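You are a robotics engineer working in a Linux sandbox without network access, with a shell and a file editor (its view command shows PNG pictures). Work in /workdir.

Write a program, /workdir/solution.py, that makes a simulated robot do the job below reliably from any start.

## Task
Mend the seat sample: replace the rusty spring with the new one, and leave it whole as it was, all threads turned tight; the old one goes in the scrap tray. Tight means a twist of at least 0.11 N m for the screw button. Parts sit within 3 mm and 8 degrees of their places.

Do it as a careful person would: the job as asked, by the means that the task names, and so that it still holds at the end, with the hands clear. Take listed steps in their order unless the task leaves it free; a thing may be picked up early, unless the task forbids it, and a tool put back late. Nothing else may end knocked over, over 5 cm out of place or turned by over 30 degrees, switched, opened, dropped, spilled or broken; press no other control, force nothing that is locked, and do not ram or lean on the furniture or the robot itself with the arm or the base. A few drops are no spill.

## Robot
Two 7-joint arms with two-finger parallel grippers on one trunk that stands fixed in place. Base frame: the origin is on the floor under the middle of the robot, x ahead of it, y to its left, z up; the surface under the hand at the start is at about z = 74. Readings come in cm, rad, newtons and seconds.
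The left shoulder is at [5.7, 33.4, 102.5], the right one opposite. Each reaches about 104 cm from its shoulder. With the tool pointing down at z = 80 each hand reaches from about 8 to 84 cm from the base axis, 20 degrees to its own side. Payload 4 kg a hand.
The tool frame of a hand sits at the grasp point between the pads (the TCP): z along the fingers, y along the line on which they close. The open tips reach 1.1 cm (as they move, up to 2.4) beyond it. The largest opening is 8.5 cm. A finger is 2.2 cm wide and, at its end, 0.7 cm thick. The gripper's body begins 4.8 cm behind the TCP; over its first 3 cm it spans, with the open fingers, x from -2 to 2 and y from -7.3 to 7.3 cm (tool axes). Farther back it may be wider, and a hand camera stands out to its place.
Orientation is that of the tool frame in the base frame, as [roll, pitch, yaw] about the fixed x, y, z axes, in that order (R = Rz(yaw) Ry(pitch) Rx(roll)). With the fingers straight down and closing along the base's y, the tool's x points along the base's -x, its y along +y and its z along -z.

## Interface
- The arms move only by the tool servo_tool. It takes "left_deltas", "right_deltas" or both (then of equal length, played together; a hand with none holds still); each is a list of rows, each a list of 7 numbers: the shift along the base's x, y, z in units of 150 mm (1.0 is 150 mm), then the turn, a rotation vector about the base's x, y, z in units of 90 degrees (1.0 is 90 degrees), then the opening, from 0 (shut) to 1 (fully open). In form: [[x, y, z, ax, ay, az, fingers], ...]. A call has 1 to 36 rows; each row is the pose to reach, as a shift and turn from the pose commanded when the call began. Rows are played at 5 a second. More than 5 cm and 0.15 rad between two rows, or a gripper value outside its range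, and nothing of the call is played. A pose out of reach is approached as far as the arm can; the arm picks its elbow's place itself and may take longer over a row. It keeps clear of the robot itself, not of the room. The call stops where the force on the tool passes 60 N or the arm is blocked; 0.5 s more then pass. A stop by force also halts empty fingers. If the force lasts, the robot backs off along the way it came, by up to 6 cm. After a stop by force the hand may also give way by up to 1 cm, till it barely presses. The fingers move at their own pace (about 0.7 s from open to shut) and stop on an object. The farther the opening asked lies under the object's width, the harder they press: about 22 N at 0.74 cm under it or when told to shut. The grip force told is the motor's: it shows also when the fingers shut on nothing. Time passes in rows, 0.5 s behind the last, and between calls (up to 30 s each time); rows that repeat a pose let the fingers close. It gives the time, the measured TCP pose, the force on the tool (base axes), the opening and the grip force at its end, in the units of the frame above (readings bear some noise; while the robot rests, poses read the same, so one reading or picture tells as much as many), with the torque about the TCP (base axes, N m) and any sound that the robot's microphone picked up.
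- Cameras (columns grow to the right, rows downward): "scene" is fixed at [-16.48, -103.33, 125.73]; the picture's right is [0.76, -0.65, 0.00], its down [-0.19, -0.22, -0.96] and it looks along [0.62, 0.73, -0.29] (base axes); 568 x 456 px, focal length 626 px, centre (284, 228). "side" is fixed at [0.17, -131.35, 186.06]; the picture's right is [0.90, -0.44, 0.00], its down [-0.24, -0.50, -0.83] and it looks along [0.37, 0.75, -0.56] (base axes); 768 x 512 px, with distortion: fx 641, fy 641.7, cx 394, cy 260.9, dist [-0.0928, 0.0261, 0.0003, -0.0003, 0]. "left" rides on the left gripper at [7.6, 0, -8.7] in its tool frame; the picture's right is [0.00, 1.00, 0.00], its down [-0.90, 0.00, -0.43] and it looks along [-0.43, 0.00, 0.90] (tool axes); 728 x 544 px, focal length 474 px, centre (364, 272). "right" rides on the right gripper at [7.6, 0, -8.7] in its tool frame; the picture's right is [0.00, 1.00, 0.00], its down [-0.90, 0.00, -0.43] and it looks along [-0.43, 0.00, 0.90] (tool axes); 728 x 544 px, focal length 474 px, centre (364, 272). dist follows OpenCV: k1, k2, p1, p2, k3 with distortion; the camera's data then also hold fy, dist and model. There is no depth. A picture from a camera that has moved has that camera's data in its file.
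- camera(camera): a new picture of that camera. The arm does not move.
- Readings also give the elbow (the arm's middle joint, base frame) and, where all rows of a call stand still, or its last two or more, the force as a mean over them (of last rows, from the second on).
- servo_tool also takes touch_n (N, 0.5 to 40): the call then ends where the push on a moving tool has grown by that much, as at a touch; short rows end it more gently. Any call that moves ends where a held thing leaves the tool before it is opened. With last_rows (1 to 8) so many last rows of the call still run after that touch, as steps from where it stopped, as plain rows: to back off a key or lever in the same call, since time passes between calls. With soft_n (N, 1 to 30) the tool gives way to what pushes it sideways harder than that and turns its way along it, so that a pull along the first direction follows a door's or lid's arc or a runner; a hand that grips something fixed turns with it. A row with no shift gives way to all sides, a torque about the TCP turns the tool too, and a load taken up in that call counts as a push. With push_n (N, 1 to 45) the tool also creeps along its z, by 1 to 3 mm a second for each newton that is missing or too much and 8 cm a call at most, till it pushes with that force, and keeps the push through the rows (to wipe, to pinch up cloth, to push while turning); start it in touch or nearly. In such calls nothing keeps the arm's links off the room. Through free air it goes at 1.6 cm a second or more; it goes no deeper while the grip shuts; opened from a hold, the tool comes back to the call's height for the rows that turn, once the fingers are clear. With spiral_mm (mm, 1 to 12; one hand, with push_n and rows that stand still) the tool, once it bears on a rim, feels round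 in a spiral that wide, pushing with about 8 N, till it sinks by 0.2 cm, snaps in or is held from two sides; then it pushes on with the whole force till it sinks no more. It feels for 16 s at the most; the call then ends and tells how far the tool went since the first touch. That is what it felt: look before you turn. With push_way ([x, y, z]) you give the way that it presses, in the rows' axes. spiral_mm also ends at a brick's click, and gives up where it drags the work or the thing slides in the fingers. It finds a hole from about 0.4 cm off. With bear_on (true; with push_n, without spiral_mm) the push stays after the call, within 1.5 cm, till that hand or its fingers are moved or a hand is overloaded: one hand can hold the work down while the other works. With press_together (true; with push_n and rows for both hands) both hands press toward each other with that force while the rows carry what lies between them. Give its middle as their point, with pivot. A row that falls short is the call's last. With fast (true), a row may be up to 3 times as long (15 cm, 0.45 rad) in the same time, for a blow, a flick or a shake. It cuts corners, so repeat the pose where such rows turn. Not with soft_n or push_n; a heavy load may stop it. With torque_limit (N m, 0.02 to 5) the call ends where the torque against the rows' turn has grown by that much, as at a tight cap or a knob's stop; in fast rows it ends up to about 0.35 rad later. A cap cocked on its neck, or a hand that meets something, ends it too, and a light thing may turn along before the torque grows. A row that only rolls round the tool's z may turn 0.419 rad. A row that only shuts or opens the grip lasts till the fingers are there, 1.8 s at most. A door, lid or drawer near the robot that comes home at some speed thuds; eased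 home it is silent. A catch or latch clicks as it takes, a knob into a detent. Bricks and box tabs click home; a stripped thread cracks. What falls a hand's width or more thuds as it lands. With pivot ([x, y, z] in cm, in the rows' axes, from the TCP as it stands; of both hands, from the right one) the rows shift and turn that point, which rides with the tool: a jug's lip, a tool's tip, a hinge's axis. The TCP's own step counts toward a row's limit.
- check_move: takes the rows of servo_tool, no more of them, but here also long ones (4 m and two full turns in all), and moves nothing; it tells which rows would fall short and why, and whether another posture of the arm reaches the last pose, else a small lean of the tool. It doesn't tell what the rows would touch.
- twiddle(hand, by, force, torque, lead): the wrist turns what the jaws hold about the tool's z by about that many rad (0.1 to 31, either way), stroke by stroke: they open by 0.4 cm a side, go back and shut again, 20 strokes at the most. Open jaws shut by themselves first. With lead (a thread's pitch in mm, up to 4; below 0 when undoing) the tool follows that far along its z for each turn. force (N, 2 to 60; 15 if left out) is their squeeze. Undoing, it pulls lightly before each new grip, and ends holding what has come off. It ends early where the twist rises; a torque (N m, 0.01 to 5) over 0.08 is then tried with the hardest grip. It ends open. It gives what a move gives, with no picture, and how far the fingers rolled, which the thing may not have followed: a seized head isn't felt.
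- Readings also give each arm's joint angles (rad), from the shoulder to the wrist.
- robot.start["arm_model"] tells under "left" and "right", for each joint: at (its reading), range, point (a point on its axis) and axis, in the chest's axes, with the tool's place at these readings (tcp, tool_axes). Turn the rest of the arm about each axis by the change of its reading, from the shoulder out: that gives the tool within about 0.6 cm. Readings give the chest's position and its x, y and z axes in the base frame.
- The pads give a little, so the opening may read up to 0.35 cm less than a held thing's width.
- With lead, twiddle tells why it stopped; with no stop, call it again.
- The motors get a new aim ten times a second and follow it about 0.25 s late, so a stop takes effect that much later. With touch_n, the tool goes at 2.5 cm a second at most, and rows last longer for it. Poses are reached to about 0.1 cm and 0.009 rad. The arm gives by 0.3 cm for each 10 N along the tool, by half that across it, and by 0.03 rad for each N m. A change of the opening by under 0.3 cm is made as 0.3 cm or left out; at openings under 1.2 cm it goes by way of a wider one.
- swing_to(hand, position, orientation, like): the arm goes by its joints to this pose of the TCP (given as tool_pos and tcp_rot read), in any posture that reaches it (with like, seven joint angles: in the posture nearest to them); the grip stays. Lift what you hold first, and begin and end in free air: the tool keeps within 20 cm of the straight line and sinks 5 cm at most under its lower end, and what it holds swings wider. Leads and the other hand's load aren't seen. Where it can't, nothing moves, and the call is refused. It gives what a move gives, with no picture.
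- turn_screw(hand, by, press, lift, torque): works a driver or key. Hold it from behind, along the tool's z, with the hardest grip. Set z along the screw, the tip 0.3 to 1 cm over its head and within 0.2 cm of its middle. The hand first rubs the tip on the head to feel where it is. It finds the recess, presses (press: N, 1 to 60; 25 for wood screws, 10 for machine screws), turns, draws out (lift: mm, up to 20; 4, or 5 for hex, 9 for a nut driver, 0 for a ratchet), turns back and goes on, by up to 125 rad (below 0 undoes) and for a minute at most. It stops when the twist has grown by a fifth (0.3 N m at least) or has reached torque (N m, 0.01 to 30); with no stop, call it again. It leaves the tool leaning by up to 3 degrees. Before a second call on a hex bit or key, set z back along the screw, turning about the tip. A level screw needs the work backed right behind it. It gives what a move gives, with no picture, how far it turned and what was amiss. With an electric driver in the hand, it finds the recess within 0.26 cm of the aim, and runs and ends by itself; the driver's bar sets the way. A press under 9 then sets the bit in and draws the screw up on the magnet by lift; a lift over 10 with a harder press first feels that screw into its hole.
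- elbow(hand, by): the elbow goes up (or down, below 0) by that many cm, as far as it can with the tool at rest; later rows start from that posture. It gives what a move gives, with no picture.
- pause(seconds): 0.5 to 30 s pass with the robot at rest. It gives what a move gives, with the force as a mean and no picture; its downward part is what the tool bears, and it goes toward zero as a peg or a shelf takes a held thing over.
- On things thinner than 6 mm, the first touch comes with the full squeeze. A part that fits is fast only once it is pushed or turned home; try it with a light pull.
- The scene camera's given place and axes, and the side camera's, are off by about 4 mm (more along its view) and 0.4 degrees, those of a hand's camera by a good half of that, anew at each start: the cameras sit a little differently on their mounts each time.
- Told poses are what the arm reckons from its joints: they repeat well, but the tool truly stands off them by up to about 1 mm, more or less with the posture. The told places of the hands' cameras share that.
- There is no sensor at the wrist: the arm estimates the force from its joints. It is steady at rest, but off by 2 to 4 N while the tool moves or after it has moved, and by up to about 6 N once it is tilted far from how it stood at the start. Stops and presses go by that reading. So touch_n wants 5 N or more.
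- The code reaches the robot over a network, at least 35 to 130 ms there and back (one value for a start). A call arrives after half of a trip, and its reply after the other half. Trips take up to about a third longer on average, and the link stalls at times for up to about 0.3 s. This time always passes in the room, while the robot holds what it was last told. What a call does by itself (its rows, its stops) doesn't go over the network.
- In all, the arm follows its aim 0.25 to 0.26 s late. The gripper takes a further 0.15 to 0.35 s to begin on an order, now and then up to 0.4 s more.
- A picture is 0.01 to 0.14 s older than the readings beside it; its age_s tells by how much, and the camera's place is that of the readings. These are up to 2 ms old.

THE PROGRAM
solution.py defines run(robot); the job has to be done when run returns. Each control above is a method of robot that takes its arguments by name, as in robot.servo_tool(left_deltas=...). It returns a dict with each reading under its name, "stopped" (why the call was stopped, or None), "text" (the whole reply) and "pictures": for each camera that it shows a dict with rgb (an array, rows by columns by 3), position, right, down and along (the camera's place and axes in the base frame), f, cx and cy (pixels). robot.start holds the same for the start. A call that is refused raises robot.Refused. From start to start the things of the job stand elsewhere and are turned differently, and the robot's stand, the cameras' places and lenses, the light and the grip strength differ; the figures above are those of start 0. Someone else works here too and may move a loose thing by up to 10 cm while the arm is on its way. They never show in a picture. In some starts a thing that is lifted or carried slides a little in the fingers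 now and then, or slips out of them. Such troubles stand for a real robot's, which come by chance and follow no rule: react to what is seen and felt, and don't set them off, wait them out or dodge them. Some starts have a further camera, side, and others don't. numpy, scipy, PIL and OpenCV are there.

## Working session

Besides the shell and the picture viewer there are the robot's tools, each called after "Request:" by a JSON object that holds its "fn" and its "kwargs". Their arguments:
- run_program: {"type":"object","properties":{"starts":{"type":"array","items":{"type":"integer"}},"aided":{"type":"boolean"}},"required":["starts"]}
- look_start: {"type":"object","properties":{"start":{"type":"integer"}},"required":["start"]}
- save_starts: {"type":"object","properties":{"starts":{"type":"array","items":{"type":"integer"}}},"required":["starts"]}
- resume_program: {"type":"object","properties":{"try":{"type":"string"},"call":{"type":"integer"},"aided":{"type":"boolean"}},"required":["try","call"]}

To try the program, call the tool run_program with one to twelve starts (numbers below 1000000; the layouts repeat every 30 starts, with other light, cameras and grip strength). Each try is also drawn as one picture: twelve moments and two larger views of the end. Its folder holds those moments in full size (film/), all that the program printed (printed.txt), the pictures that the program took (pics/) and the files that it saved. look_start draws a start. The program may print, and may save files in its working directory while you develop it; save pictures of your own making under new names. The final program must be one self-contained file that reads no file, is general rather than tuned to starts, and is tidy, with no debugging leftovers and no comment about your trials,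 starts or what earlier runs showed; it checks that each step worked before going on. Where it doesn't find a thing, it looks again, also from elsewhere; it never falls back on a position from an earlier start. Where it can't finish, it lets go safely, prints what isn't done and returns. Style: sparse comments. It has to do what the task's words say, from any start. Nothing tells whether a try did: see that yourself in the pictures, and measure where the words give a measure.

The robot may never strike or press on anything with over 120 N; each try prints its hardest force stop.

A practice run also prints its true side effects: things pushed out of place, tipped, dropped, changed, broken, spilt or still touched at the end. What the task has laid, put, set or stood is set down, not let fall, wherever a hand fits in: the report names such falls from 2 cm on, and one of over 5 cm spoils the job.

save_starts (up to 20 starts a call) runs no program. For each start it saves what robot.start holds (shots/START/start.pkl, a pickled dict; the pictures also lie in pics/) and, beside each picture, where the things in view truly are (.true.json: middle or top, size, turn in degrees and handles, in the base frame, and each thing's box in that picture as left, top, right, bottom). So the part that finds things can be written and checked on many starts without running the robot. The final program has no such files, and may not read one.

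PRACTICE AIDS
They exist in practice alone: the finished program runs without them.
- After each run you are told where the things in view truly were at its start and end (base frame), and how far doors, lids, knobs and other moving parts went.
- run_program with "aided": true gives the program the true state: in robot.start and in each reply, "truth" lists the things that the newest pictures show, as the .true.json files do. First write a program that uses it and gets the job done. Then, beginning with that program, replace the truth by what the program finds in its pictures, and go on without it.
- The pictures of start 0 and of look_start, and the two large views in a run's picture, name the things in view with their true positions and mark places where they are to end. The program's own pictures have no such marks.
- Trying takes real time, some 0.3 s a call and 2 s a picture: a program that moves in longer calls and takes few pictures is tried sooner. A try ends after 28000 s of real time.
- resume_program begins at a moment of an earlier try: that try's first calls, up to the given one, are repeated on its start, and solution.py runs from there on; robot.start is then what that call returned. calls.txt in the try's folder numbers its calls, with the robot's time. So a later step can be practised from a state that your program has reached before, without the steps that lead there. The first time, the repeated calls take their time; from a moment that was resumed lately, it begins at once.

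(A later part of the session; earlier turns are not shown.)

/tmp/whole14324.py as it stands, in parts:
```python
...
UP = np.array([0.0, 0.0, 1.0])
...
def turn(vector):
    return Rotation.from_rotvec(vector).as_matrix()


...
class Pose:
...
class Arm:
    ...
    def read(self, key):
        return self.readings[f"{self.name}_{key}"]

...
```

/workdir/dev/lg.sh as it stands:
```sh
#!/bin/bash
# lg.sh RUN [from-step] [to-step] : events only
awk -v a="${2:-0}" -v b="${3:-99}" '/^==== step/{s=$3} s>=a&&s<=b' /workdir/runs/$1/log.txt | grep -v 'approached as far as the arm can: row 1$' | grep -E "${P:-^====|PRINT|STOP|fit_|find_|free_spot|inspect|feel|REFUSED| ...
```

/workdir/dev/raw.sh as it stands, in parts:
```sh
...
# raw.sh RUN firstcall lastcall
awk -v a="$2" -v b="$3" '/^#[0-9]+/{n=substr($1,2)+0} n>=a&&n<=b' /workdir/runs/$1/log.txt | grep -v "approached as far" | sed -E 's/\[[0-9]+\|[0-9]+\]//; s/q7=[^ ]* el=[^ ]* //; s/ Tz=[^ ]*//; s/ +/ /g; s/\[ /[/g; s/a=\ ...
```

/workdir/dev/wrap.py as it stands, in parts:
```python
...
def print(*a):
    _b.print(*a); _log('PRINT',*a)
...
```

Request:
{"fn": "run_program", "kwargs": {"starts": [131,154,148,150,200,201,202,203,204,205,206,207], "aided": true}}

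```text
start 131: the program ran to its end; ended at 1911 s after 951 calls; force stops 0; side effects: care bottle tipped; seat spring on the floor; care bottle was pushed out of place; picture: runs/038_start131/film.png
truly, at the start (base frame, cm): frame block middle [60.5, 26.3, 77.9], turned -90.0 degrees; frame block middle [60.5, 0.7, 77.9], turned -90.0 degrees; seat slat middle [60.5, 13.5, 80.1], turned -90.0 degrees; spring middle [60.5, 21.6, 83.2], turned -90.0 degrees; spring middle [43.9, 27.8, 77.0], turned 84.0 degrees; spring middle [60.5, 10.8, 83.2], turned -90.0 degrees; spring middle [60.5, 5.4, 83.2], turned -90.0 degrees; edge foam block middle [60.5, 26.3, 83.2], turned -90.0 degrees; edge foam block middle [60.5, 0.7, 83.2], turned -90.0 degrees; felt pad middle [60.5, 13.5, 86.8], turned -90.0 degrees; firm foam pad middle [60.5, 13.5, 88.3], turned -90.0 degrees; soft foam pad middle [60.5, 13.5, 90.0], turned -90.0 degrees; cover pad middle [60.5, 13.5, 91.7], turned -90.0 degrees; screw button middle [60.5, 26.3, 93.4], turned -90.0 degrees; screw button middle [60.5, 0.7, 93.4], turned -90.0 degrees; rusty spring middle [60.5, 16.2, 83.2], turned -90.0 degrees
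truly, at the end (base frame, cm): frame block middle [60.5, 26.3, 77.9], turned -90.0 degrees; frame block middle [60.5, 0.7, 77.9], turned -90.0 degrees; seat slat middle [60.5, 13.5, 80.1], turned -90.0 degrees; spring middle [60.5, 21.6, 83.2], turned -90.0 degrees; spring middle [-6.7, 39.4, 2.5], turned 148.0 degrees; spring middle [60.5, 10.8, 83.2], turned -90.0 degrees; spring middle [60.5, 5.4, 83.2], turned -90.0 degrees; edge foam block middle [60.5, 26.3, 83.2], turned -90.0 degrees; edge foam block middle [60.5, 0.7, 83.2], turned -90.0 degrees; felt pad middle [47.0, 11.9, 79.8], turned -106.0 degrees; firm foam pad middle [47.1, 11.9, 78.3], turned -105.0 degrees; soft foam pad middle [47.1, 11.9, 76.6], turned -105.0 degrees; cover pad middle [47.1, 12.0, 74.9], turned -105.0 degrees; screw button middle [73.0, 32.0, 74.9], turned -7.0 degrees; screw button middle [60.1, -12.0, 74.9], turned 94.0 degrees; rusty spring middle [48.8, -13.5, 77.4], turned -90.0 degrees
Trying to take off the right button: the right button is not in the hand
Trying to fit the new spring: the new spring is not in the hand
Trying to fit the new spring: the new spring has got away
Trying to fit the new spring: the new spring has got away
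Trying to fit the new spring: the new spring has got away
Trying to fit the new spring: the new spring has got away
Trying to fit the new spring: the new spring has got away
Trying to fit the new spring: the new spring has got away
Trying to fit the new spring: the new spring has got away
Not done: fit the new spring; put back the felt pad; put back the firm foam pad; put back the soft foam pad; put back the cover pad; screw on the left button; screw on the right button

start 154: the program ran to its end; ended at 3673 s after 1812 calls; force stops 0; side effects: none; picture: runs/038_start154/film.png
truly, at the start (base frame, cm): frame block middle [60.5, 21.3, 77.9], turned -90.0 degrees; frame block middle [60.5, -4.3, 77.9], turned -90.0 degrees; seat slat middle [60.5, 8.5, 80.1], turned -90.0 degrees; spring middle [60.5, 16.6, 83.2], turned -90.0 degrees; spring middle [53.8, 34.9, 77.0], turned -165.0 degrees; spring middle [60.5, 5.8, 83.2], turned -90.0 degrees; spring middle [60.5, 0.4, 83.2], turned -90.0 degrees; edge foam block middle [60.5, 21.3, 83.2], turned -90.0 degrees; edge foam block middle [60.5, -4.3, 83.2], turned -90.0 degrees; felt pad middle [60.5, 8.5, 86.8], turned -90.0 degrees; firm foam pad middle [60.5, 8.5, 88.3], turned -90.0 degrees; soft foam pad middle [60.5, 8.5, 90.0], turned -90.0 degrees; cover pad middle [60.5, 8.5, 91.7], turned -90.0 degrees; screw button middle [60.5, 21.3, 93.4], turned -90.0 degrees; screw button middle [60.5, -4.3, 93.4], turned -90.0 degrees; rusty spring middle [60.5, 11.2, 83.2], turned -90.0 degrees
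truly, at the end (base frame, cm): frame block middle [60.5, 21.3, 77.9], turned -90.0 degrees; frame block middle [60.5, -4.3, 77.9], turned -90.0 degrees; seat slat middle [60.5, 8.5, 80.1], turned -90.0 degrees; spring middle [60.5, 16.6, 83.1], turned -90.0 degrees; spring middle [60.5, 11.3, 83.1], turned -114.0 degrees; spring middle [60.5, 5.8, 83.1], turned -90.0 degrees; spring middle [60.5, 0.4, 83.1], turned -90.0 degrees; edge foam block middle [60.5, 21.3, 83.1], turned -90.0 degrees; edge foam block middle [60.6, -4.3, 83.1], turned -90.0 degrees; felt pad middle [60.5, 8.5, 86.7], turned -90.0 degrees; firm foam pad middle [60.5, 8.6, 88.2], turned -90.0 degrees; soft foam pad middle [60.4, 8.5, 89.9], turned -90.0 degrees; cover pad middle [60.4, 8.5, 91.6], turned -90.0 degrees; screw button middle [60.5, 21.3, 93.4], turned -2.0 degrees; screw button middle [60.5, -4.3, 93.4], turned 109.0 degrees; rusty spring middle [48.8, -18.4, 77.4], turned -90.0 degrees
Trying to put back the felt pad: the felt pad is not in the hand
Trying to put back the felt pad: the felt pad has got away
Trying to put back the felt pad: the felt pad has got away
Trying to put back the felt pad: the felt pad has got away
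Trying to put back the felt pad: the felt pad has got away
Trying to put back the felt pad: the felt pad has got away
Trying to put back the felt pad: the felt pad has got away

start 148: the program ran to its end; ended at 1560 s after 897 calls; force stops 0; side effects: none; picture: runs/038_start148/film.png
truly, at the start (base frame, cm): frame block middle [60.5, 31.3, 77.9], turned -90.0 degrees; frame block middle [60.5, 5.7, 77.9], turned -90.0 degrees; seat slat middle [60.5, 18.5, 80.1], turned -90.0 degrees; spring middle [60.5, 26.6, 83.2], turned -90.0 degrees; spring middle [52.0, 41.1, 77.0], turned -50.0 degrees; spring middle [60.5, 15.8, 83.2], turned -90.0 degrees; spring middle [60.5, 10.4, 83.2], turned -90.0 degrees; edge foam block middle [60.5, 31.3, 83.2], turned -90.0 degrees; edge foam block middle [60.5, 5.7, 83.2], turned -90.0 degrees; felt pad middle [60.5, 18.5, 86.8], turned -90.0 degrees; firm foam pad middle [60.5, 18.5, 88.3], turned -90.0 degrees; soft foam pad middle [60.5, 18.5, 90.0], turned -90.0 degrees; cover pad middle [60.5, 18.5, 91.7], turned -90.0 degrees; screw button middle [60.5, 31.3, 93.4], turned -90.0 degrees; screw button middle [60.5, 5.7, 93.4], turned -90.0 degrees; rusty spring middle [60.5, 21.2, 83.2], turned -90.0 degrees
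truly, at the end (base frame, cm): frame block middle [60.5, 31.3, 77.9], turned -90.0 degrees; frame block middle [60.5, 5.7, 77.9], turned -90.0 degrees; seat slat middle [60.5, 18.5, 80.1], turned -90.0 degrees; spring middle [60.5, 26.6, 83.1], turned -90.0 degrees; spring middle [60.6, 21.2, 83.1], turned -30.0 degrees; spring middle [60.5, 15.8, 83.1], turned -90.0 degrees; spring middle [60.5, 10.4, 83.1], turned -90.0 degrees; edge foam block middle [60.6, 31.3, 83.1], turned -90.0 degrees; edge foam block middle [60.6, 5.7, 83.1], turned -89.0 degrees; felt pad middle [60.5, 18.5, 86.7], turned -90.0 degrees; firm foam pad middle [60.5, 18.5, 88.2], turned -90.0 degrees; soft foam pad middle [60.6, 18.6, 89.9], turned -90.0 degrees; cover pad middle [60.5, 18.5, 91.6], turned -90.0 degrees; screw button middle [60.5, 31.3, 93.4], turned -36.0 degrees; screw button middle [60.5, 5.7, 93.4], turned 168.0 degrees; rusty spring middle [48.4, -8.5, 77.4], turned -90.0 degrees
Trying to put back the felt pad: the felt pad is not in the hand

start 150: the program ran to its end; ended at 679 s after 336 calls; force stops 0; side effects: none; picture: runs/038_start150/film.png
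truly, at the start (base frame, cm): frame block middle [60.5, 21.3, 77.9], turned -90.0 degrees; frame block middle [60.5, -4.3, 77.9], turned -90.0 degrees; seat slat middle [60.5, 8.5, 80.1], turned -90.0 degrees; spring middle [60.5, 16.6, 83.2], turned -90.0 degrees; spring middle [58.0, 32.7, 77.0], turned 35.0 degrees; spring middle [60.5, 5.8, 83.2], turned -90.0 degrees; spring middle [60.5, 0.4, 83.2], turned -90.0 degrees; edge foam block middle [60.5, 21.3, 83.2], turned -90.0 degrees; edge foam block middle [60.5, -4.3, 83.2], turned -90.0 degrees; felt pad middle [60.5, 8.5, 86.8], turned -90.0 degrees; firm foam pad middle [60.5, 8.5, 88.3], turned -90.0 degrees; soft foam pad middle [60.5, 8.5, 90.0], turned -90.0 degrees; cover pad middle [60.5, 8.5, 91.7], turned -90.0 degrees; screw button middle [60.5, 21.3, 93.4], turned -90.0 degrees; screw button middle [60.5, -4.3, 93.4], turned -90.0 degrees; rusty spring middle [60.5, 11.2, 83.2], turned -90.0 degrees
truly, at the end (base frame, cm): frame block middle [60.5, 21.3, 77.9], turned -90.0 degrees; frame block middle [60.5, -4.3, 77.9], turned -90.0 degrees; seat slat middle [60.5, 8.5, 80.1], turned -90.0 degrees; spring middle [60.5, 16.6, 83.2], turned -90.0 degrees; spring middle [58.0, 32.7, 77.0], turned 35.0 degrees; spring middle [60.5, 5.8, 83.2], turned -90.0 degrees; spring middle [60.5, 0.4, 83.2], turned -90.0 degrees; edge foam block middle [60.5, 21.3, 83.2], turned -90.0 degrees; edge foam block middle [60.5, -4.3, 83.2], turned -90.0 degrees; felt pad middle [60.5, 8.5, 86.8], turned -90.0 degrees; firm foam pad middle [60.5, 8.5, 88.3], turned -90.0 degrees; soft foam pad middle [53.3, 8.7, 76.3], turned -90.0 degrees; cover pad middle [47.0, 9.0, 74.9], turned -90.0 degrees; screw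 button middle [61.0, -16.9, 74.9], turned -41.0 degrees; rusty spring middle [60.5, 11.2, 83.2], turned -90.0 degrees; scrap tray top [48.5, -18.5, 74.4], turned -90.0 degrees
Trying to take off the soft foam pad: the soft foam pad is not in the hand
Trying to take off the soft foam pad: the soft foam pad lies where no hand can take it
Trying to take off the soft foam pad: the soft foam pad lies where no hand can take it
Trying to take off the soft foam pad: the soft foam pad lies where no hand can take it
Trying to take off the soft foam pad: the soft foam pad lies where no hand can take it
Trying to take off the soft foam pad: the soft foam pad lies where no hand can take it
Trying to take off the soft foam pad: the soft foam pad lies where no hand can take it
Trying to take off the soft foam pad: the soft foam pad lies where no hand can take it
Not done: take off the soft foam pad; take off the firm foam pad; take off the felt pad; scrap the rusty spring; fit the new spring; put back the felt pad; put back the firm foam pad; put back the soft foam pad; put back the cover pad; screw on the left button; screw on the right button

start 200: the program ran to its end; ended at 1717 s after 1049 calls; force stops 0; side effects: none; picture: runs/038_start200/film.png
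truly, at the start (base frame, cm): frame block middle [60.5, 21.3, 77.9], turned -90.0 degrees; frame block middle [60.5, -4.3, 77.9], turned -90.0 degrees; seat slat middle [60.5, 8.5, 80.1], turned -90.0 degrees; spring middle [60.5, 16.6, 83.2], turned -90.0 degrees; spring middle [47.7, 19.4, 77.0], turned -122.0 degrees; spring middle [60.5, 5.8, 83.2], turned -90.0 degrees; spring middle [60.5, 0.4, 83.2], turned -90.0 degrees; edge foam block middle [60.5, 21.3, 83.2], turned -90.0 degrees; edge foam block middle [60.5, -4.3, 83.2], turned -90.0 degrees; felt pad middle [60.5, 8.5, 86.8], turned -90.0 degrees; firm foam pad middle [60.5, 8.5, 88.3], turned -90.0 degrees; soft foam pad middle [60.5, 8.5, 90.0], turned -90.0 degrees; cover pad middle [60.5, 8.5, 91.7], turned -90.0 degrees; screw button middle [60.5, 21.3, 93.4], turned -90.0 degrees; screw button middle [60.5, -4.3, 93.4], turned -90.0 degrees; rusty spring middle [60.5, 11.2, 83.2], turned -90.0 degrees
truly, at the end (base frame, cm): frame block middle [60.5, 21.3, 77.9], turned -90.0 degrees; frame block middle [60.5, -4.3, 77.9], turned -90.0 degrees; seat slat middle [60.5, 8.5, 80.1], turned -90.0 degrees; spring middle [60.5, 16.6, 83.1], turned -90.0 degrees; spring middle [60.5, 11.2, 83.1], turned -92.0 degrees; spring middle [60.5, 5.8, 83.1], turned -90.0 degrees; spring middle [60.5, 0.4, 83.1], turned -90.0 degrees; edge foam block middle [60.4, 21.3, 83.1], turned -90.0 degrees; edge foam block middle [60.4, -4.3, 83.1], turned -89.0 degrees; felt pad middle [60.5, 8.5, 86.7], turned -90.0 degrees; firm foam pad middle [60.5, 8.6, 88.2], turned -90.0 degrees; soft foam pad middle [60.4, 8.5, 89.9], turned -90.0 degrees; cover pad middle [60.4, 8.5, 91.6], turned -90.0 degrees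; screw button middle [60.5, 21.3, 93.4], turned 5.0 degrees; screw button middle [60.5, -4.3, 93.4], turned -8.0 degrees; rusty spring middle [48.9, -18.5, 77.4], turned -90.0 degrees
Trying to take off the cover pad: the cover pad is not in the hand
Trying to take off the felt pad: the felt pad is not in the hand
Trying to take off the felt pad: the felt pad lies where no hand can take it
Trying to put back the firm foam pad: the firm foam pad is not in the hand
Trying to put back the soft foam pad: the soft foam pad is not in the hand

start 201: the program ran to its end; ended at 1888 s after 1075 calls; force stops 0; side effects: none; picture: runs/038_start201/film.png
truly, at the start (base frame, cm): frame block middle [55.5, 21.3, 77.9], turned -90.0 degrees; frame block middle [55.5, -4.3, 77.9], turned -90.0 degrees; seat slat middle [55.5, 8.5, 80.1], turned -90.0 degrees; spring middle [55.5, 16.6, 83.2], turned -90.0 degrees; spring middle [45.2, 27.6, 77.0], turned 2.0 degrees; spring middle [55.5, 5.8, 83.2], turned -90.0 degrees; spring middle [55.5, 0.4, 83.2], turned -90.0 degrees; edge foam block middle [55.5, 21.3, 83.2], turned -90.0 degrees; edge foam block middle [55.5, -4.3, 83.2], turned -90.0 degrees; felt pad middle [55.5, 8.5, 86.8], turned -90.0 degrees; firm foam pad middle [55.5, 8.5, 88.3], turned -90.0 degrees; soft foam pad middle [55.5, 8.5, 90.0], turned -90.0 degrees; cover pad middle [55.5, 8.5, 91.7], turned -90.0 degrees; screw button middle [55.5, 21.3, 93.4], turned -90.0 degrees; screw button middle [55.5, -4.3, 93.4], turned -90.0 degrees; rusty spring middle [55.5, 11.2, 83.2], turned -90.0 degrees
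truly, at the end (base frame, cm): frame block middle [55.4, 21.3, 77.9], turned -90.0 degrees; frame block middle [55.5, -4.3, 77.9], turned -90.0 degrees; seat slat middle [55.5, 8.5, 80.1], turned -90.0 degrees; spring middle [55.4, 16.6, 83.1], turned -90.0 degrees; spring middle [55.4, 11.1, 83.1], turned -13.0 degrees; spring middle [55.5, 5.8, 83.1], turned -90.0 degrees; spring middle [55.5, 0.4, 83.1], turned -90.0 degrees; edge foam block middle [55.4, 21.3, 83.1], turned -90.0 degrees; edge foam block middle [55.5, -4.4, 83.1], turned -93.0 degrees; felt pad middle [55.5, 8.6, 86.7], turned -90.0 degrees; firm foam pad middle [55.4, 8.6, 88.2], turned -90.0 degrees; soft foam pad middle [55.4, 8.4, 89.9], turned -90.0 degrees; cover pad middle [55.4, 8.5, 91.6], turned -90.0 degrees; screw button middle [55.4, 21.3, 93.4], turned 82.0 degrees; screw button middle [55.5, -4.3, 93.4], turned -1.0 degrees; rusty spring middle [43.4, -18.3, 77.4], turned -90.0 degrees
Trying to take off the left button: the left button is not in the hand
Trying to take off the felt pad: the felt pad is not in the hand
Trying to take off the felt pad: the felt pad lies where no hand can take it
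Trying to take off the felt pad: the felt pad lies where no hand can take it
Trying to take off the felt pad: the felt pad lies where no hand can take it
Trying to take off the felt pad: the felt pad lies where no hand can take it
Trying to fit the new spring: the new spring is not between the fingers
Trying to fit the new spring: the new spring is not in the hand

start 202: the program ran to its end; ended at 1685 s after 991 calls; force stops 0; side effects: none; picture: runs/038_start202/film.png
truly, at the start (base frame, cm): frame block middle [60.5, 26.3, 77.9], turned -90.0 degrees; frame block middle [60.5, 0.7, 77.9], turned -90.0 degrees; seat slat middle [60.5, 13.5, 80.1], turned -90.0 degrees; spring middle [60.5, 21.6, 83.2], turned -90.0 degrees; spring middle [47.4, 21.3, 77.0], turned 26.0 degrees; spring middle [60.5, 10.8, 83.2], turned -90.0 degrees; spring middle [60.5, 5.4, 83.2], turned -90.0 degrees; edge foam block middle [60.5, 26.3, 83.2], turned -90.0 degrees; edge foam block middle [60.5, 0.7, 83.2], turned -90.0 degrees; felt pad middle [60.5, 13.5, 86.8], turned -90.0 degrees; firm foam pad middle [60.5, 13.5, 88.3], turned -90.0 degrees; soft foam pad middle [60.5, 13.5, 90.0], turned -90.0 degrees; cover pad middle [60.5, 13.5, 91.7], turned -90.0 degrees; screw button middle [60.5, 26.3, 93.4], turned -90.0 degrees; screw button middle [60.5, 0.7, 93.4], turned -90.0 degrees; rusty spring middle [60.5, 16.2, 83.2], turned -90.0 degrees
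truly, at the end (base frame, cm): frame block middle [60.5, 26.3, 77.9], turned -90.0 degrees; frame block middle [60.5, 0.7, 77.9], turned -90.0 degrees; seat slat middle [60.5, 13.5, 80.1], turned -90.0 degrees; spring middle [60.5, 21.6, 83.1], turned -90.0 degrees; spring middle [60.5, 16.2, 83.1], turned 25.0 degrees; spring middle [60.5, 10.8, 83.1], turned -90.0 degrees; spring middle [60.5, 5.4, 83.1], turned -90.0 degrees; edge foam block middle [60.5, 26.3, 83.1], turned -90.0 degrees; edge foam block middle [60.4, 0.6, 83.1], turned -90.0 degrees; felt pad middle [60.4, 13.5, 86.7], turned -90.0 degrees; firm foam pad middle [60.4, 13.5, 88.2], turned -90.0 degrees; soft foam pad middle [60.5, 13.5, 89.9], turned -90.0 degrees; cover pad middle [60.5, 13.5, 91.6], turned -90.0 degrees; screw button middle [60.5, 26.3, 93.4], turned -5.0 degrees; screw button middle [60.5, 0.7, 93.4], turned -5.0 degrees; rusty spring middle [48.7, -13.6, 77.4], turned -90.0 degrees
Trying to take off the cover pad: the cover pad is not in the hand
Trying to put back the felt pad: the felt pad is not in the hand
Trying to screw on the left button: the left button is not in the hand
Trying to screw on the right button: the right button is not in the hand

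start 203: the program ran to its end; ended at 1356 s after 781 calls; force stops 0; side effects: seat base was pushed out of place; pressed on wallx+ with the arm or base; picture: runs/038_start203/film.png
truly, at the start (base frame, cm): frame block middle [60.5, 21.3, 77.9], turned -90.0 degrees; frame block middle [60.5, -4.3, 77.9], turned -90.0 degrees; seat slat middle [60.5, 8.5, 80.1], turned -90.0 degrees; spring middle [60.5, 16.6, 83.2], turned -90.0 degrees; spring middle [57.8, 35.0, 77.0], turned 144.0 degrees; spring middle [60.5, 5.8, 83.2], turned -90.0 degrees; spring middle [60.5, 0.4, 83.2], turned -90.0 degrees; edge foam block middle [60.5, 21.3, 83.2], turned -90.0 degrees; edge foam block middle [60.5, -4.3, 83.2], turned -90.0 degrees; felt pad middle [60.5, 8.5, 86.8], turned -90.0 degrees; firm foam pad middle [60.5, 8.5, 88.3], turned -90.0 degrees; soft foam pad middle [60.5, 8.5, 90.0], turned -90.0 degrees; cover pad middle [60.5, 8.5, 91.7], turned -90.0 degrees; screw button middle [60.5, 21.3, 93.4], turned -90.0 degrees; screw button middle [60.5, -4.3, 93.4], turned -90.0 degrees; rusty spring middle [60.5, 11.2, 83.2], turned -90.0 degrees
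truly, at the end (base frame, cm): frame block middle [65.3, 16.0, 77.9], turned -98.0 degrees; frame block middle [61.1, -9.1, 77.9], turned -99.0 degrees; seat slat middle [63.3, 3.5, 80.1], turned -99.0 degrees; spring middle [53.1, 10.6, 76.5], turned -7.0 degrees; spring middle [56.0, 35.9, 77.0], turned 24.0 degrees; spring middle [53.3, 3.8, 77.0], turned -139.0 degrees; spring middle [75.1, 3.6, 76.5], turned -55.0 degrees; edge foam block middle [65.4, 16.2, 83.2], turned -141.0 degrees; edge foam block middle [61.1, -9.1, 83.2], turned -101.0 degrees; felt pad middle [45.3, 8.9, 79.8], turned -94.0 degrees; firm foam pad middle [45.3, 8.9, 78.3], turned -94.0 degrees; soft foam pad middle [46.1, 8.8, 76.6], turned -92.0 degrees; cover pad middle [47.0, 8.8, 74.9], turned -90.0 degrees; screw button middle [73.0, 27.0, 74.9], turned -2.0 degrees; screw button middle [61.0, -23.0, 74.9], turned -43.0 degrees; rusty spring middle [50.5, -18.4, 76.9], turned -91.0 degrees
Trying to take off the firm foam pad: the firm foam pad is not in the hand
Trying to take off the felt pad: the felt pad is not in the hand
Trying to scrap the rusty spring: the rusty spring is not in the hand
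Trying to fit the new spring: the new spring is not in the hand
Trying to fit the new spring: the left hand met something on its way
Trying to fit the new spring: the new spring lies where no hand can take it
Trying to fit the new spring: the left hand met something on its way
Trying to fit the new spring: the left hand met something on its way
Trying to fit the new spring: the left hand met something on its way
Trying to fit the new spring: the left hand met something on its way
Trying to fit the new spring: the edge blocks are not where they were
Not done: fit the new spring; put back the felt pad; put back the firm foam pad; put back the soft foam pad; put back the cover pad; screw on the left button; screw on the right button

start 204: the program ran to its end; ended at 1582 s after 961 calls; force stops 0; side effects: none; picture: runs/038_start204/film.png
truly, at the start (base frame, cm): frame block middle [60.5, 21.3, 77.9], turned -90.0 degrees; frame block middle [60.5, -4.3, 77.9], turned -90.0 degrees; seat slat middle [60.5, 8.5, 80.1], turned -90.0 degrees; spring middle [60.5, 16.6, 83.2], turned -90.0 degrees; spring middle [46.8, 14.1, 77.0], turned 64.0 degrees; spring middle [60.5, 5.8, 83.2], turned -90.0 degrees; spring middle [60.5, 0.4, 83.2], turned -90.0 degrees; edge foam block middle [60.5, 21.3, 83.2], turned -90.0 degrees; edge foam block middle [60.5, -4.3, 83.2], turned -90.0 degrees; felt pad middle [60.5, 8.5, 86.8], turned -90.0 degrees; firm foam pad middle [60.5, 8.5, 88.3], turned -90.0 degrees; soft foam pad middle [60.5, 8.5, 90.0], turned -90.0 degrees; cover pad middle [60.5, 8.5, 91.7], turned -90.0 degrees; screw button middle [60.5, 21.3, 93.4], turned -90.0 degrees; screw button middle [60.5, -4.3, 93.4], turned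 -90.0 degrees; rusty spring middle [60.5, 11.2, 83.2], turned -90.0 degrees
truly, at the end (base frame, cm): frame block middle [60.5, 21.3, 77.9], turned -90.0 degrees; frame block middle [60.5, -4.3, 77.9], turned -90.0 degrees; seat slat middle [60.5, 8.5, 80.1], turned -90.0 degrees; spring middle [60.5, 16.7, 83.1], turned -90.0 degrees; spring middle [60.5, 11.2, 83.1], turned 64.0 degrees; spring middle [60.5, 5.8, 83.1], turned -90.0 degrees; spring middle [60.5, 0.4, 83.1], turned -90.0 degrees; edge foam block middle [60.5, 21.3, 83.1], turned -90.0 degrees; edge foam block middle [60.5, -4.3, 83.1], turned -90.0 degrees; felt pad middle [60.5, 8.5, 86.7], turned -90.0 degrees; firm foam pad middle [60.5, 8.5, 88.2], turned -90.0 degrees; soft foam pad middle [60.5, 8.5, 89.9], turned -90.0 degrees; cover pad middle [60.5, 8.6, 91.6], turned -90.0 degrees; screw button middle [60.5, 21.3, 93.4], turned -105.0 degrees; screw button middle [60.5, -4.3, 93.4], turned 150.0 degrees; rusty spring middle [48.7, -18.1, 76.8], turned -110.0 degrees
Trying to take off the right button: the right button is not in the hand
Trying to scrap the rusty spring: the rusty spring is not in the hand
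Trying to put back the cover pad: the cover pad is not in the hand
Trying to screw on the left button: the left button is not in the hand
Trying to screw on the right button: the right button is not between the fingers

start 205: the program ran to its end; ended at 1574 s after 953 calls; force stops 0; side effects: none; picture: runs/038_start205/film.png
truly, at the start (base frame, cm): frame block middle [60.5, 21.3, 77.9], turned -90.0 degrees; frame block middle [60.5, -4.3, 77.9], turned -90.0 degrees; seat slat middle [60.5, 8.5, 80.1], turned -90.0 degrees; spring middle [60.5, 16.6, 83.2], turned -90.0 degrees; spring middle [45.7, 26.0, 77.0], turned 142.0 degrees; spring middle [60.5, 5.8, 83.2], turned -90.0 degrees; spring middle [60.5, 0.4, 83.2], turned -90.0 degrees; edge foam block middle [60.5, 21.3, 83.2], turned -90.0 degrees; edge foam block middle [60.5, -4.3, 83.2], turned -90.0 degrees; felt pad middle [60.5, 8.5, 86.8], turned -90.0 degrees; firm foam pad middle [60.5, 8.5, 88.3], turned -90.0 degrees; soft foam pad middle [60.5, 8.5, 90.0], turned -90.0 degrees; cover pad middle [60.5, 8.5, 91.7], turned -90.0 degrees; screw button middle [60.5, 21.3, 93.4], turned -90.0 degrees; screw button middle [60.5, -4.3, 93.4], turned -90.0 degrees; rusty spring middle [60.5, 11.2, 83.2], turned -90.0 degrees
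truly, at the end (base frame, cm): frame block middle [60.5, 21.3, 77.9], turned -90.0 degrees; frame block middle [60.5, -4.3, 77.9], turned -90.0 degrees; seat slat middle [60.5, 8.5, 80.1], turned -90.0 degrees; spring middle [60.5, 11.2, 83.1], turned 166.0 degrees; spring middle [60.5, 5.8, 83.1], turned -90.0 degrees; edge foam block middle [60.5, 21.3, 83.1], turned -90.0 degrees; edge foam block middle [60.5, -4.3, 83.1], turned -90.0 degrees; felt pad middle [60.5, 8.5, 86.7], turned -90.0 degrees; firm foam pad middle [60.5, 8.6, 88.2], turned -90.0 degrees; soft foam pad middle [60.5, 8.5, 89.9], turned -90.0 degrees; cover pad middle [60.5, 8.6, 91.6], turned -90.0 degrees; screw button middle [60.5, 21.3, 93.4], turned 11.0 degrees; screw button middle [60.5, -4.3, 93.4], turned -29.0 degrees; rusty spring middle [48.8, -18.4, 77.4], turned -90.0 degrees; scrap tray top [48.5, -18.5, 74.4], turned -90.0 degrees; teal card box right front ear middle [48.0, -50.8, 74.1], turned to -0.0 degrees (shut 90.0, open 0.0)
truly, parts that move: teal card box right front ear turns from 90 (shut) to 0 (open) degrees: -0 at the start, -0 to -0 on the way, -0 at the end; teal card box right side turns from 90 (shut) to 0 (open) degrees: 0 at the start, 0 to 0 on the way, 0 at the end; teal card box wall top turns from 90 (shut) to 0 (open) degrees: -0 at the start, -0 to -0 on the way, -0 at the end; teal card box inner wall turns from 90 (shut) to 0 (open) degrees: 0 at the start, 0 to 0 on the way, 0 at the end
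Trying to take off the left button: the left button is not in the hand
Trying to take off the soft foam pad: the soft foam pad is not in the hand
Trying to take off the felt pad: the felt pad is not in the hand
Trying to fit the new spring: the new spring is not in the hand
Trying to fit the new spring: the new spring is not between the fingers

start 206: the program ran to its end; ended at 1718 s after 1001 calls; force stops 0; side effects: seat spring rusty was dropped, not set down; picture: runs/038_start206/film.png
truly, at the start (base frame, cm): frame block middle [60.5, 21.3, 77.9], turned -90.0 degrees; frame block middle [60.5, -4.3, 77.9], turned -90.0 degrees; seat slat middle [60.5, 8.5, 80.1], turned -90.0 degrees; spring middle [60.5, 16.6, 83.2], turned -90.0 degrees; spring middle [45.5, 11.9, 77.0], turned 99.0 degrees; spring middle [60.5, 5.8, 83.2], turned -90.0 degrees; spring middle [60.5, 0.4, 83.2], turned -90.0 degrees; edge foam block middle [60.5, 21.3, 83.2], turned -90.0 degrees; edge foam block middle [60.5, -4.3, 83.2], turned -90.0 degrees; felt pad middle [60.5, 8.5, 86.8], turned -90.0 degrees; firm foam pad middle [60.5, 8.5, 88.3], turned -90.0 degrees; soft foam pad middle [60.5, 8.5, 90.0], turned -90.0 degrees; cover pad middle [60.5, 8.5, 91.7], turned -90.0 degrees; screw button middle [60.5, 21.3, 93.4], turned -90.0 degrees; screw button middle [60.5, -4.3, 93.4], turned -90.0 degrees; rusty spring middle [60.5, 11.2, 83.2], turned -90.0 degrees
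truly, at the end (base frame, cm): frame block middle [60.5, 21.3, 77.9], turned -90.0 degrees; frame block middle [60.5, -4.3, 77.9], turned -90.0 degrees; seat slat middle [60.5, 8.5, 80.1], turned -90.0 degrees; spring middle [60.5, 16.6, 83.1], turned -90.0 degrees; spring middle [60.5, 11.1, 83.1], turned 99.0 degrees; spring middle [60.5, 5.8, 83.1], turned -90.0 degrees; spring middle [60.5, 0.4, 83.1], turned -90.0 degrees; edge foam block middle [60.5, 21.3, 83.1], turned -90.0 degrees; edge foam block middle [60.5, -4.3, 83.1], turned -90.0 degrees; felt pad middle [60.5, 8.5, 86.7], turned -90.0 degrees; firm foam pad middle [60.5, 8.5, 88.2], turned -90.0 degrees; soft foam pad middle [60.4, 8.5, 89.9], turned -90.0 degrees; cover pad middle [60.4, 8.5, 91.6], turned -90.0 degrees; screw button middle [60.5, 21.3, 93.4], turned -40.0 degrees; screw button middle [60.5, -4.3, 93.4], turned 144.0 degrees; rusty spring middle [48.8, -18.5, 77.4], turned -91.0 degrees
Trying to take off the right button: the right button is not in the hand
Trying to take off the cover pad: the cover pad is not in the hand
Trying to take off the soft foam pad: the soft foam pad is not in the hand
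Trying to scrap the rusty spring: the rusty spring is not in the hand

start 207: the program ran to its end; ended at 362 s after 154 calls; force stops 0; side effects: none; picture: runs/038_start207/film.png
truly, at the start (base frame, cm): frame block middle [55.5, 26.3, 77.9], turned -90.0 degrees; frame block middle [55.5, 0.7, 77.9], turned -90.0 degrees; seat slat middle [55.5, 13.5, 80.1], turned -90.0 degrees; spring middle [55.5, 21.6, 83.2], turned -90.0 degrees; spring middle [54.4, 40.6, 77.0], turned 4.0 degrees; spring middle [55.5, 10.8, 83.2], turned -90.0 degrees; spring middle [55.5, 5.4, 83.2], turned -90.0 degrees; edge foam block middle [55.5, 26.3, 83.2], turned -90.0 degrees; edge foam block middle [55.5, 0.7, 83.2], turned -90.0 degrees; felt pad middle [55.5, 13.5, 86.8], turned -90.0 degrees; firm foam pad middle [55.5, 13.5, 88.3], turned -90.0 degrees; soft foam pad middle [55.5, 13.5, 90.0], turned -90.0 degrees; cover pad middle [55.5, 13.5, 91.7], turned -90.0 degrees; screw button middle [55.5, 26.3, 93.4], turned -90.0 degrees; screw button middle [55.5, 0.7, 93.4], turned -90.0 degrees; rusty spring middle [55.5, 16.2, 83.2], turned -90.0 degrees
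truly, at the end (base frame, cm): frame block middle [55.5, 26.3, 77.9], turned -90.0 degrees; frame block middle [55.5, 0.7, 77.9], turned -90.0 degrees; seat slat middle [55.5, 13.5, 80.1], turned -90.0 degrees; spring middle [55.5, 21.6, 83.2], turned -90.0 degrees; spring middle [54.4, 40.6, 77.0], turned 4.0 degrees; spring middle [55.5, 10.8, 83.2], turned -90.0 degrees; spring middle [55.5, 5.4, 83.2], turned -90.0 degrees; edge foam block middle [55.5, 26.3, 83.2], turned -90.0 degrees; edge foam block middle [55.5, 0.7, 83.2], turned -90.0 degrees; felt pad middle [55.5, 13.5, 86.8], turned -90.0 degrees; firm foam pad middle [55.5, 13.5, 88.3], turned -90.0 degrees; soft foam pad middle [55.5, 13.5, 90.0], turned -90.0 degrees; cover pad middle [55.5, 13.5, 91.7], turned -90.0 degrees; screw button middle [55.5, 26.3, 93.4], turned -90.0 degrees; screw button middle [81.7, 13.6, 74.9], turned 75.0 degrees; rusty spring middle [55.5, 16.2, 83.2], turned -90.0 degrees
Trying to take off the right button: the right button is not in the hand
Trying to take off the right button: the right button lies where no hand can take it
Trying to take off the right button: the right button lies where no hand can take it
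Trying to take off the right button: the right button lies where no hand can take it
Trying to take off the right button: the right button lies where no hand can take it
Trying to take off the right button: the right button lies where no hand can take it
Trying to take off the right button: the right button lies where no hand can take it
Trying to take off the right button: the right button lies where no hand can take it
Not done: take off the right button; take off the left button; take off the cover pad; take off the soft foam pad; take off the firm foam pad; take off the felt pad; scrap the rusty spring; fit the new spring; put back the felt pad; put back the firm foam pad; put back the soft foam pad; put back the cover pad; screw on the left button; screw on the right button
```

```bash
cd /workdir; P='^====|PRINT|take_stock|best_grip|parking|STOP' W=150 bash dev/lg.sh 038_start203 8 8 | sed -E 's/\[[0-9]+\|[0-9]+\]//; s/q7=[^ ]* //; s/ +/ /g' | head -40
```

```text
==== step 8 fit the new spring at call 540
 best_grip new spring left [-0. -0. 3.8] lean=0.00 h=0.9
PRINT DROP new spring [57.79 35.05 99.45]
PRINT Trying to fit the new spring: the new spring is not in the hand
 take_stock new spring [63.03 30.41 76.46] rel=[22. -3. 3.] tilt=92 h=56 awry=True fitted=False
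 best_grip new spring left [ 0.48 -0.48 3.49] lean=0.75 h=2.5
#565 l n=3 d=[ 0. 0.01 -6.8 ] a=[-0.19 -0.26 0. ] o=6.8 -> [57.79 34.13 86.02] h=2.49 el=45 F=[-1.2, -0.6, 0.4] Tz=-0.22 w=6.
PRINT Trying to fit the new spring: the left hand met something on its way
 take_stock new spring [63.06 30.38 76.4 ] rel=[22. -3. 2.] tilt=91 h=53 awry=True fitted=False
 best_grip new spring left None
 best_grip new spring right None
PRINT Trying to fit the new spring: the new spring lies where no hand can take it
 take_stock new spring [63.06 30.4 76.51] rel=[22. -3. 3.] tilt=91 h=53 awry=True fitted=False
 best_grip new spring left [ 0. -0.67 3.5 ] lean=0.75 h=2.5
#584 l n=3 d=[ 0. -0. -6.77] a=[-0.19 -0.26 -0. ] o=6.8 -> [57.85 34.14 86.08] h=2.48 el=45 F=[-1.6, -0.4, -0.3] Tz=-0.16 w=
PRINT Trying to fit the new spring: the left hand met something on its way
 take_stock new spring [63.03 30.42 76.6 ] rel=[22. -3. 3.] tilt=90 h=53 awry=True fitted=False
 best_grip new spring left [-0. -0.66 3.51] lean=0.75 h=-0.6
#598 l n=3 d=[ 0.01 -0.01 -6.73] a=[-0.19 -0.26 -0. ] o=6.8 -> [57.85 33.88 88.68] h=-0.66 el=45 F=[-1.1, -0.3, -0.3] Tz=-0.34 w=
PRINT Trying to fit the new spring: the left hand met something on its way
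 take_stock new spring [63.05 30.39 76.55] rel=[22. -3. 3.] tilt=92 h=54 awry=True fitted=False
 best_grip new spring left [0. 0. 2.9] lean=0.37 h=0.9
 parking new spring [64.55 37.43 76.48] h=-60.00 tilt=88.41 awkward=True
 take_stock new spring [61.99 36.08 76.26] rel=[28. -2. 2.] tilt=92 h=-60 awry=True fitted=False
 best_grip new spring left [-0. 0.68 3.49] lean=0.75 h=-2.6
 parking new spring [60.68 36. 74.16] h=0.00 tilt=6.33 awkward=True
#648 l n=3 d=[ 0.01 0. -10.19] a=[-0. -0.32 0. ] o=4.2 -> [60.47 35.29 83.31] h=-0.02 el=45 F=[-2.3, 2.6, -1.8] Tz=-0.5 w
PRINT Trying to fit the new spring: the left hand met something on its way
 parking new spring [59.68 35. 74.16] h=0.00 tilt=6.33 awkward=True
#649 l n=3 d=[ 0. 0. 10.06] a=[-0. 0.32 -0. ] o=4.2 -> [61.89 20.9 93.31] h=-0.53 el=45 F=[-2.6, 4.9, 2.0] Tz=-0.79 w=4.
#650 l n=3 d=[0. 0. 3.8] a=[ 0.14 0.31 -0.02] o=4.2 -> [62.16 21.37 93.41] h=-0.56 el=45 F=[-0.6, -2.7, -1.2] Tz=-0.29 w=4.88 g
PRINT Trying to fit the new spring: the left hand met something on its way
 parking new spring [61.68 35. 74.16] h=0.00 tilt=6.33 awkward=True
 take_stock new spring [61.95 34.96 76.92] rel=[26. -2. 3.] tilt=180 h=0 awry=True fitted=False
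 best_grip new spring left [-0.61 0. 2.24] lean=0.75 h=0.0
 parking new spring [58.92 35. 76.64] h=180.00 tilt=85.94 awkward=True
 take_stock new spring [56.13 34.97 76.45] rel=[26. 4. 3.] tilt=88 h=-0 awry=True fitted=False
 best_grip new spring left [ 0.83 -0. 3.25] lean=0.37 h=-0.0
 parking new spring [58.53 37.46 76.4 ] h=30.00 tilt=90.00 awkward=True
#719 l n=4 d=[-0. -0.01 -0.5 ] a=[ 0. -0. -0.] o=4.2 {'touch_n': 6} -> [55.74 35.82 77.46] h=0.53 el=25 F=[-0.4, 1.8, 2.0] Tz=-0
```

```bash
cd /workdir; r(){ awk -v a="$2" -v b="$3" '/^#[0-9]+/{n=substr($1,2)+0} n>=a&&n<=b' runs/$1/log.txt | grep -v "approached as far\|fit_\|  H " | sed -E 's/\[[0-9]+\|[0-9]+\]//; s/ Tz=.* gf=[^ ]*//; s/ +/ /g; s/\[ /[/g; s/; the commanded.*//' | cut -c1-175; }; r 038_start203 560 569; echo ...; r 038_start203 640 652
```

```text
#560 pic left
 sighting new spring n=2 (array([63. , 30.4, 76.5]), 92, 56)
 take_stock new spring [63.03 30.41 76.46] rel=[22. -3. 3.] tilt=92 h=56 awry=True fitted=False
 best_grip new spring left [0.48 -0.48 3.49] lean=0.75 h=2.5
#561 l n=1 d=[0. 0. 0.] a=[0. 0. 0.] o=6.8 -> [68.92 30.41 106.89] h=-0.00 q7=0.04 el=30 F=[-0.9, 0.3, 1.8] 
#562 l n=21 d=[-11.24 3.89 -7.48] a=[-0. 0. 2.51] o=6.8 -> [57.67 34.3 99.51] h=2.51 q7=-2.06 el=22 F=[-1.5, 0.4, 1.7] 
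#563 l elbow {'by': 30} -> [57.69 34.33 99.49] h=2.51 q7=-2.25 el=27 F=[-0.9, 0.2, 1.3] 
#564 l n=3 d=[0. 0. -6.8] a=[-0.19 -0.26 -0. ] o=6.8 -> [57.69 34.31 92.64] h=2.51 q7=-1.91 el=31 F=[-0.3, -1.3, 1.0] 
#565 l n=3 d=[0. 0.01 -6.8 ] a=[-0.19 -0.26 0. ] o=6.8 -> [57.79 34.13 86.02] h=2.49 q7=-1.11 el=45 F=[-1.2, -0.6, 0.4] STOP
 ~ the left upper arm leant on something, up to 43 N | stopped in row 3 (left hand): the arm was blocked (upper arm on something outside)
PRINT Trying to fit the new spring: the left hand met something on its way
#566 l n=3 d=[0. 0. 6.71] a=[0.18 0.25 -0. ] o=6.8 -> [57.76 34.09 92.72] h=2.49 q7=-1.93 el=32 F=[-0.9, -1.0, 1.0] 
#567 l n=3 d=[0.01 0.01 6.71] a=[0.18 0.25 -0. ] o=6.8 -> [57.8 34.13 99.49] h=2.49 q7=-2.25 el=28 F=[-1.8, -0.2, 1.2] 
#568 l n=8 d=[7.58 0.56 7.48] a=[0. 0. -0.92] o=6.8 -> [65.37 34.67 106.85] h=1.57 q7=-1.45 el=31 F=[-1.0, 1.0, 1.2] 
#569 l n=1 d=[0. 0. 0.] a=[0. 0. 0.] o=8.5 -> [65.37 34.67 106.96] h=1.57 q7=-1.45 el=32 F=[-0.8, 1.0, 1.5] 
...
#640 l n=1 d=[0. 0. 0.] a=[0. 0. 0.] o=4.2 -> [61.47 35.74 77.02] h=-2.61 q7=1.57 el=6 F=[-1.4, 1.5, 1.4] 
#641 l n=5 d=[0. 0. 2.] a=[0. 0. 0.] o=4.2 {'touch_n': 12.0} -> [61.45 35.74 79.05] h=-2.61 q7=1.58 el=7 F=[-1.8, 1.2, 0.8] 
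 free_spot new spring [61. 36. 73.94] h=0.00 tilt=0.00 rel=[0.51 27.49 0. ]
 parking new spring [60.68 36. 74.16] h=0.00 tilt=6.33 awkward=True
#642 l n=3 d=[-0.01 -0.01 10.45] a=[-0.16 0.28 0. ] o=4.2 -> [61.42 35.78 89.53] h=-2.61 q7=2.10 el=32 F=[-1.8, 1.1, 0.9] 
#643 l n=3 d=[0. -0.01 10.45] a=[-0.16 0.28 0. ] o=4.2 -> [61.49 35.76 99.93] h=-2.61 q7=2.52 el=37 F=[-1.3, 0.6, 0.5] 
#644 l elbow {'by': 30} -> [61.45 35.74 99.96] h=-2.61 q7=2.52 el=37 F=[-1.6, 0.7, 0.9] 
#645 l n=1 d=[-0.01 -0.01 3.49] a=[-0.05 0.09 0. ] o=4.2 -> [61.41 35.76 103.4 ] h=-2.61 q7=2.57 el=38 F=[-1.0, 0.1, 0.3] 
#646 l n=21 d=[-1.05 0.25 0.01] a=[-0. -0. 2.61] o=4.2 -> [60.41 35.94 103.48] h=0.00 q7=0.18 el=31 F=[-1.4, 1.0, 1.0] 
#647 l n=3 d=[-0. 0.01 -10.18] a=[0. -0.32 0. ] o=4.2 -> [60.35 36.01 93.33] h=-0.01 q7=0.49 el=27 F=[-0.7, 1.6, 0.4] 
#648 l n=3 d=[0.01 0. -10.19] a=[-0. -0.32 0. ] o=4.2 -> [60.47 35.29 83.31] h=-0.02 q7=0.95 el=45 F=[-2.3, 2.6, -1.8] STOP
 ~ the left upper arm leant on something, up to 76 N | stopped in row 3 (left hand): the arm was blocked (upper arm on something outside)
PRINT Trying to fit the new spring: the left hand met something on its way
 free_spot new spring [60. 35. 73.94] h=0.00 tilt=0.00 rel=[-0.49 26.49 0. ]
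 parking new spring [59.68 35. 74.16] h=0.00 tilt=6.33 awkward=True
#649 l n=3 d=[0. 0. 10.06] a=[-0. 0.32 -0. ] o=4.2 -> [61.89 20.9 93.31] h=-0.53 q7=0.79 el=45 F=[-2.6, 4.9, 2.0] STOP
 ~ the left upper arm leant on something, up to 261 N | stopped in row 1 (left hand): the arm was blocked (upper arm on something outside)
 free_spot new spring [67. 34. 73.94] h=-30.00 tilt=0.00 rel=[6.51 25.49 0. ]
#650 l n=3 d=[0. 0. 3.8] a=[0.14 0.31 -0.02] o=4.2 -> [62.16 21.37 93.41] h=-0.56 q7=0.78 el=45 F=[-0.6, -2.7, -1.2] STOP
 ~ the left upper arm leant on something, up to 128 N | stopped in row 1 (left hand): the arm was blocked (upper arm on something outside)
PRINT Trying to fit the new spring: the left hand met something on its way
 free_spot new spring [62. 35. 73.94] h=0.00 tilt=0.00 rel=[1.51 26.49 0. ]
 parking new spring [61.68 35. 74.16] h=0.00 tilt=6.33 awkward=True
#651 l n=3 d=[0. 0. 3.76] a=[0.14 0.32 -0.02] o=4.2 -> [62.19 21.95 97. ] h=-0.54 q7=0.66 el=33 F=[0.3, 1.9, 0.1] 
 ~ the left upper arm leant on something, up to 30 N
#652 l n=3 d=[-0.02 -0.35 3.86] a=[0.14 0.32 -0.03] o=4.2 -> [62.13 21.58 100.83] h=-0.55 q7=0.41 el=30 F=[-1.0, 0.2, 0.4] 
```

```bash
cd /workdir; cat > dev/lean.py <<'E'
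exec(open('/workdir/dev/off.py').read())
S=np.array([5.7,33.4,102.5]); L1,L2=42.1,31.4
def bend(tool):
    w=tool((0,0,-31))-S; d=np.linalg.norm(w); u=w/d; across=np.cross(UP,u); across/=np.linalg.norm(across); top=np.cross(u,across)
    c=np.clip((d*d+L2*L2-L1*L1)/(2*d*L2),-1,1); f=c*u-np.sqrt(1-c*c)*top; g=np.cross(across,f); z=tool.R[:,2]
    return np.arctan2(z@g,z@f),np.arcsin(z@across),d,across
rows=[]
for d in sorted(glob.glob('/workdir/runs/0[23][0-9]_start*')):
    run=os.path.basename(d)
    if int(run[:3])<28: continue
    R=None; lines=open(d+'/log.txt').read().split('\n')
    for i,l in enumerate(lines):
        m=re.match(r'#(\d+) pic left',l)
        if m:
            try: R=pickle.load(open(f'{d}/v{m[1]}.pkl','rb'))['tool'][1]
            except Exception: R=None
        m=re.match(r'#(\d+)\[\S+ l n=\d+ d=\[.*?\] a=\[(.*?)\].*-> \[(.*?)\] h=\S+ q7=\S+ el=(\S+)',l)
        if m and R is not None:
            a=np.array(m[2].split(),float); R=turn(a)@R; T=Pose(np.array(m[3].split(),float),R)
            lean='upper arm leant' in lines[i+1] or 'forearm leant' in lines[i+1]
            if T.tilt>.2 and np.linalg.norm(a[:2])>.03 or lean: rows.append((run,int(m[1]),*bend(T)[:3],T.tilt,float(m[4]),lean,T.p[1]))
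            if 'STOP' in l and np.linalg.norm(a)>.05: R=None
print(len(rows))
X=np.array([r[2:] for r in rows],float)
print('bend \\ lateral: max elbow y (count)')
B=[-1,-.3,0,.2,.4,.6,.8,1.1,1.5,3]; La=[-1,-.5,-.25,0,.25,.5,1]
for a,b in zip(B,B[1:]):
    print(f'{a:4}..{b:4}',*[(lambda s:f'{s[:,4].max():3.0f}/{np.median(s[:,4]):3.0f}({len(s):3})' if len(s) else '      -     ')(X[(X[:,0]>=a)&(X[:,0]<b)&(X[:,1]>=c)&(X[:,1]<e)]) for c,e in zip(La,La[1:])])
for r in rows:
    if r[7] or r[6]>42: print(r[0],r[1],np.round(r[2:7],2),r[7],r[8])
E
python3 dev/lean.py | head -50
```

```text
Traceback (most recent call last):
  File "/workdir/dev/lean.py", line 11, in <module>
    R=None; lines=open(d+'/log.txt').read().split('\n')
                  ~~~~^^^^^^^^^^^^^^
FileNotFoundError: [Errno 2] No such file or directory: '/workdir/runs/031_start133/log.txt'
```

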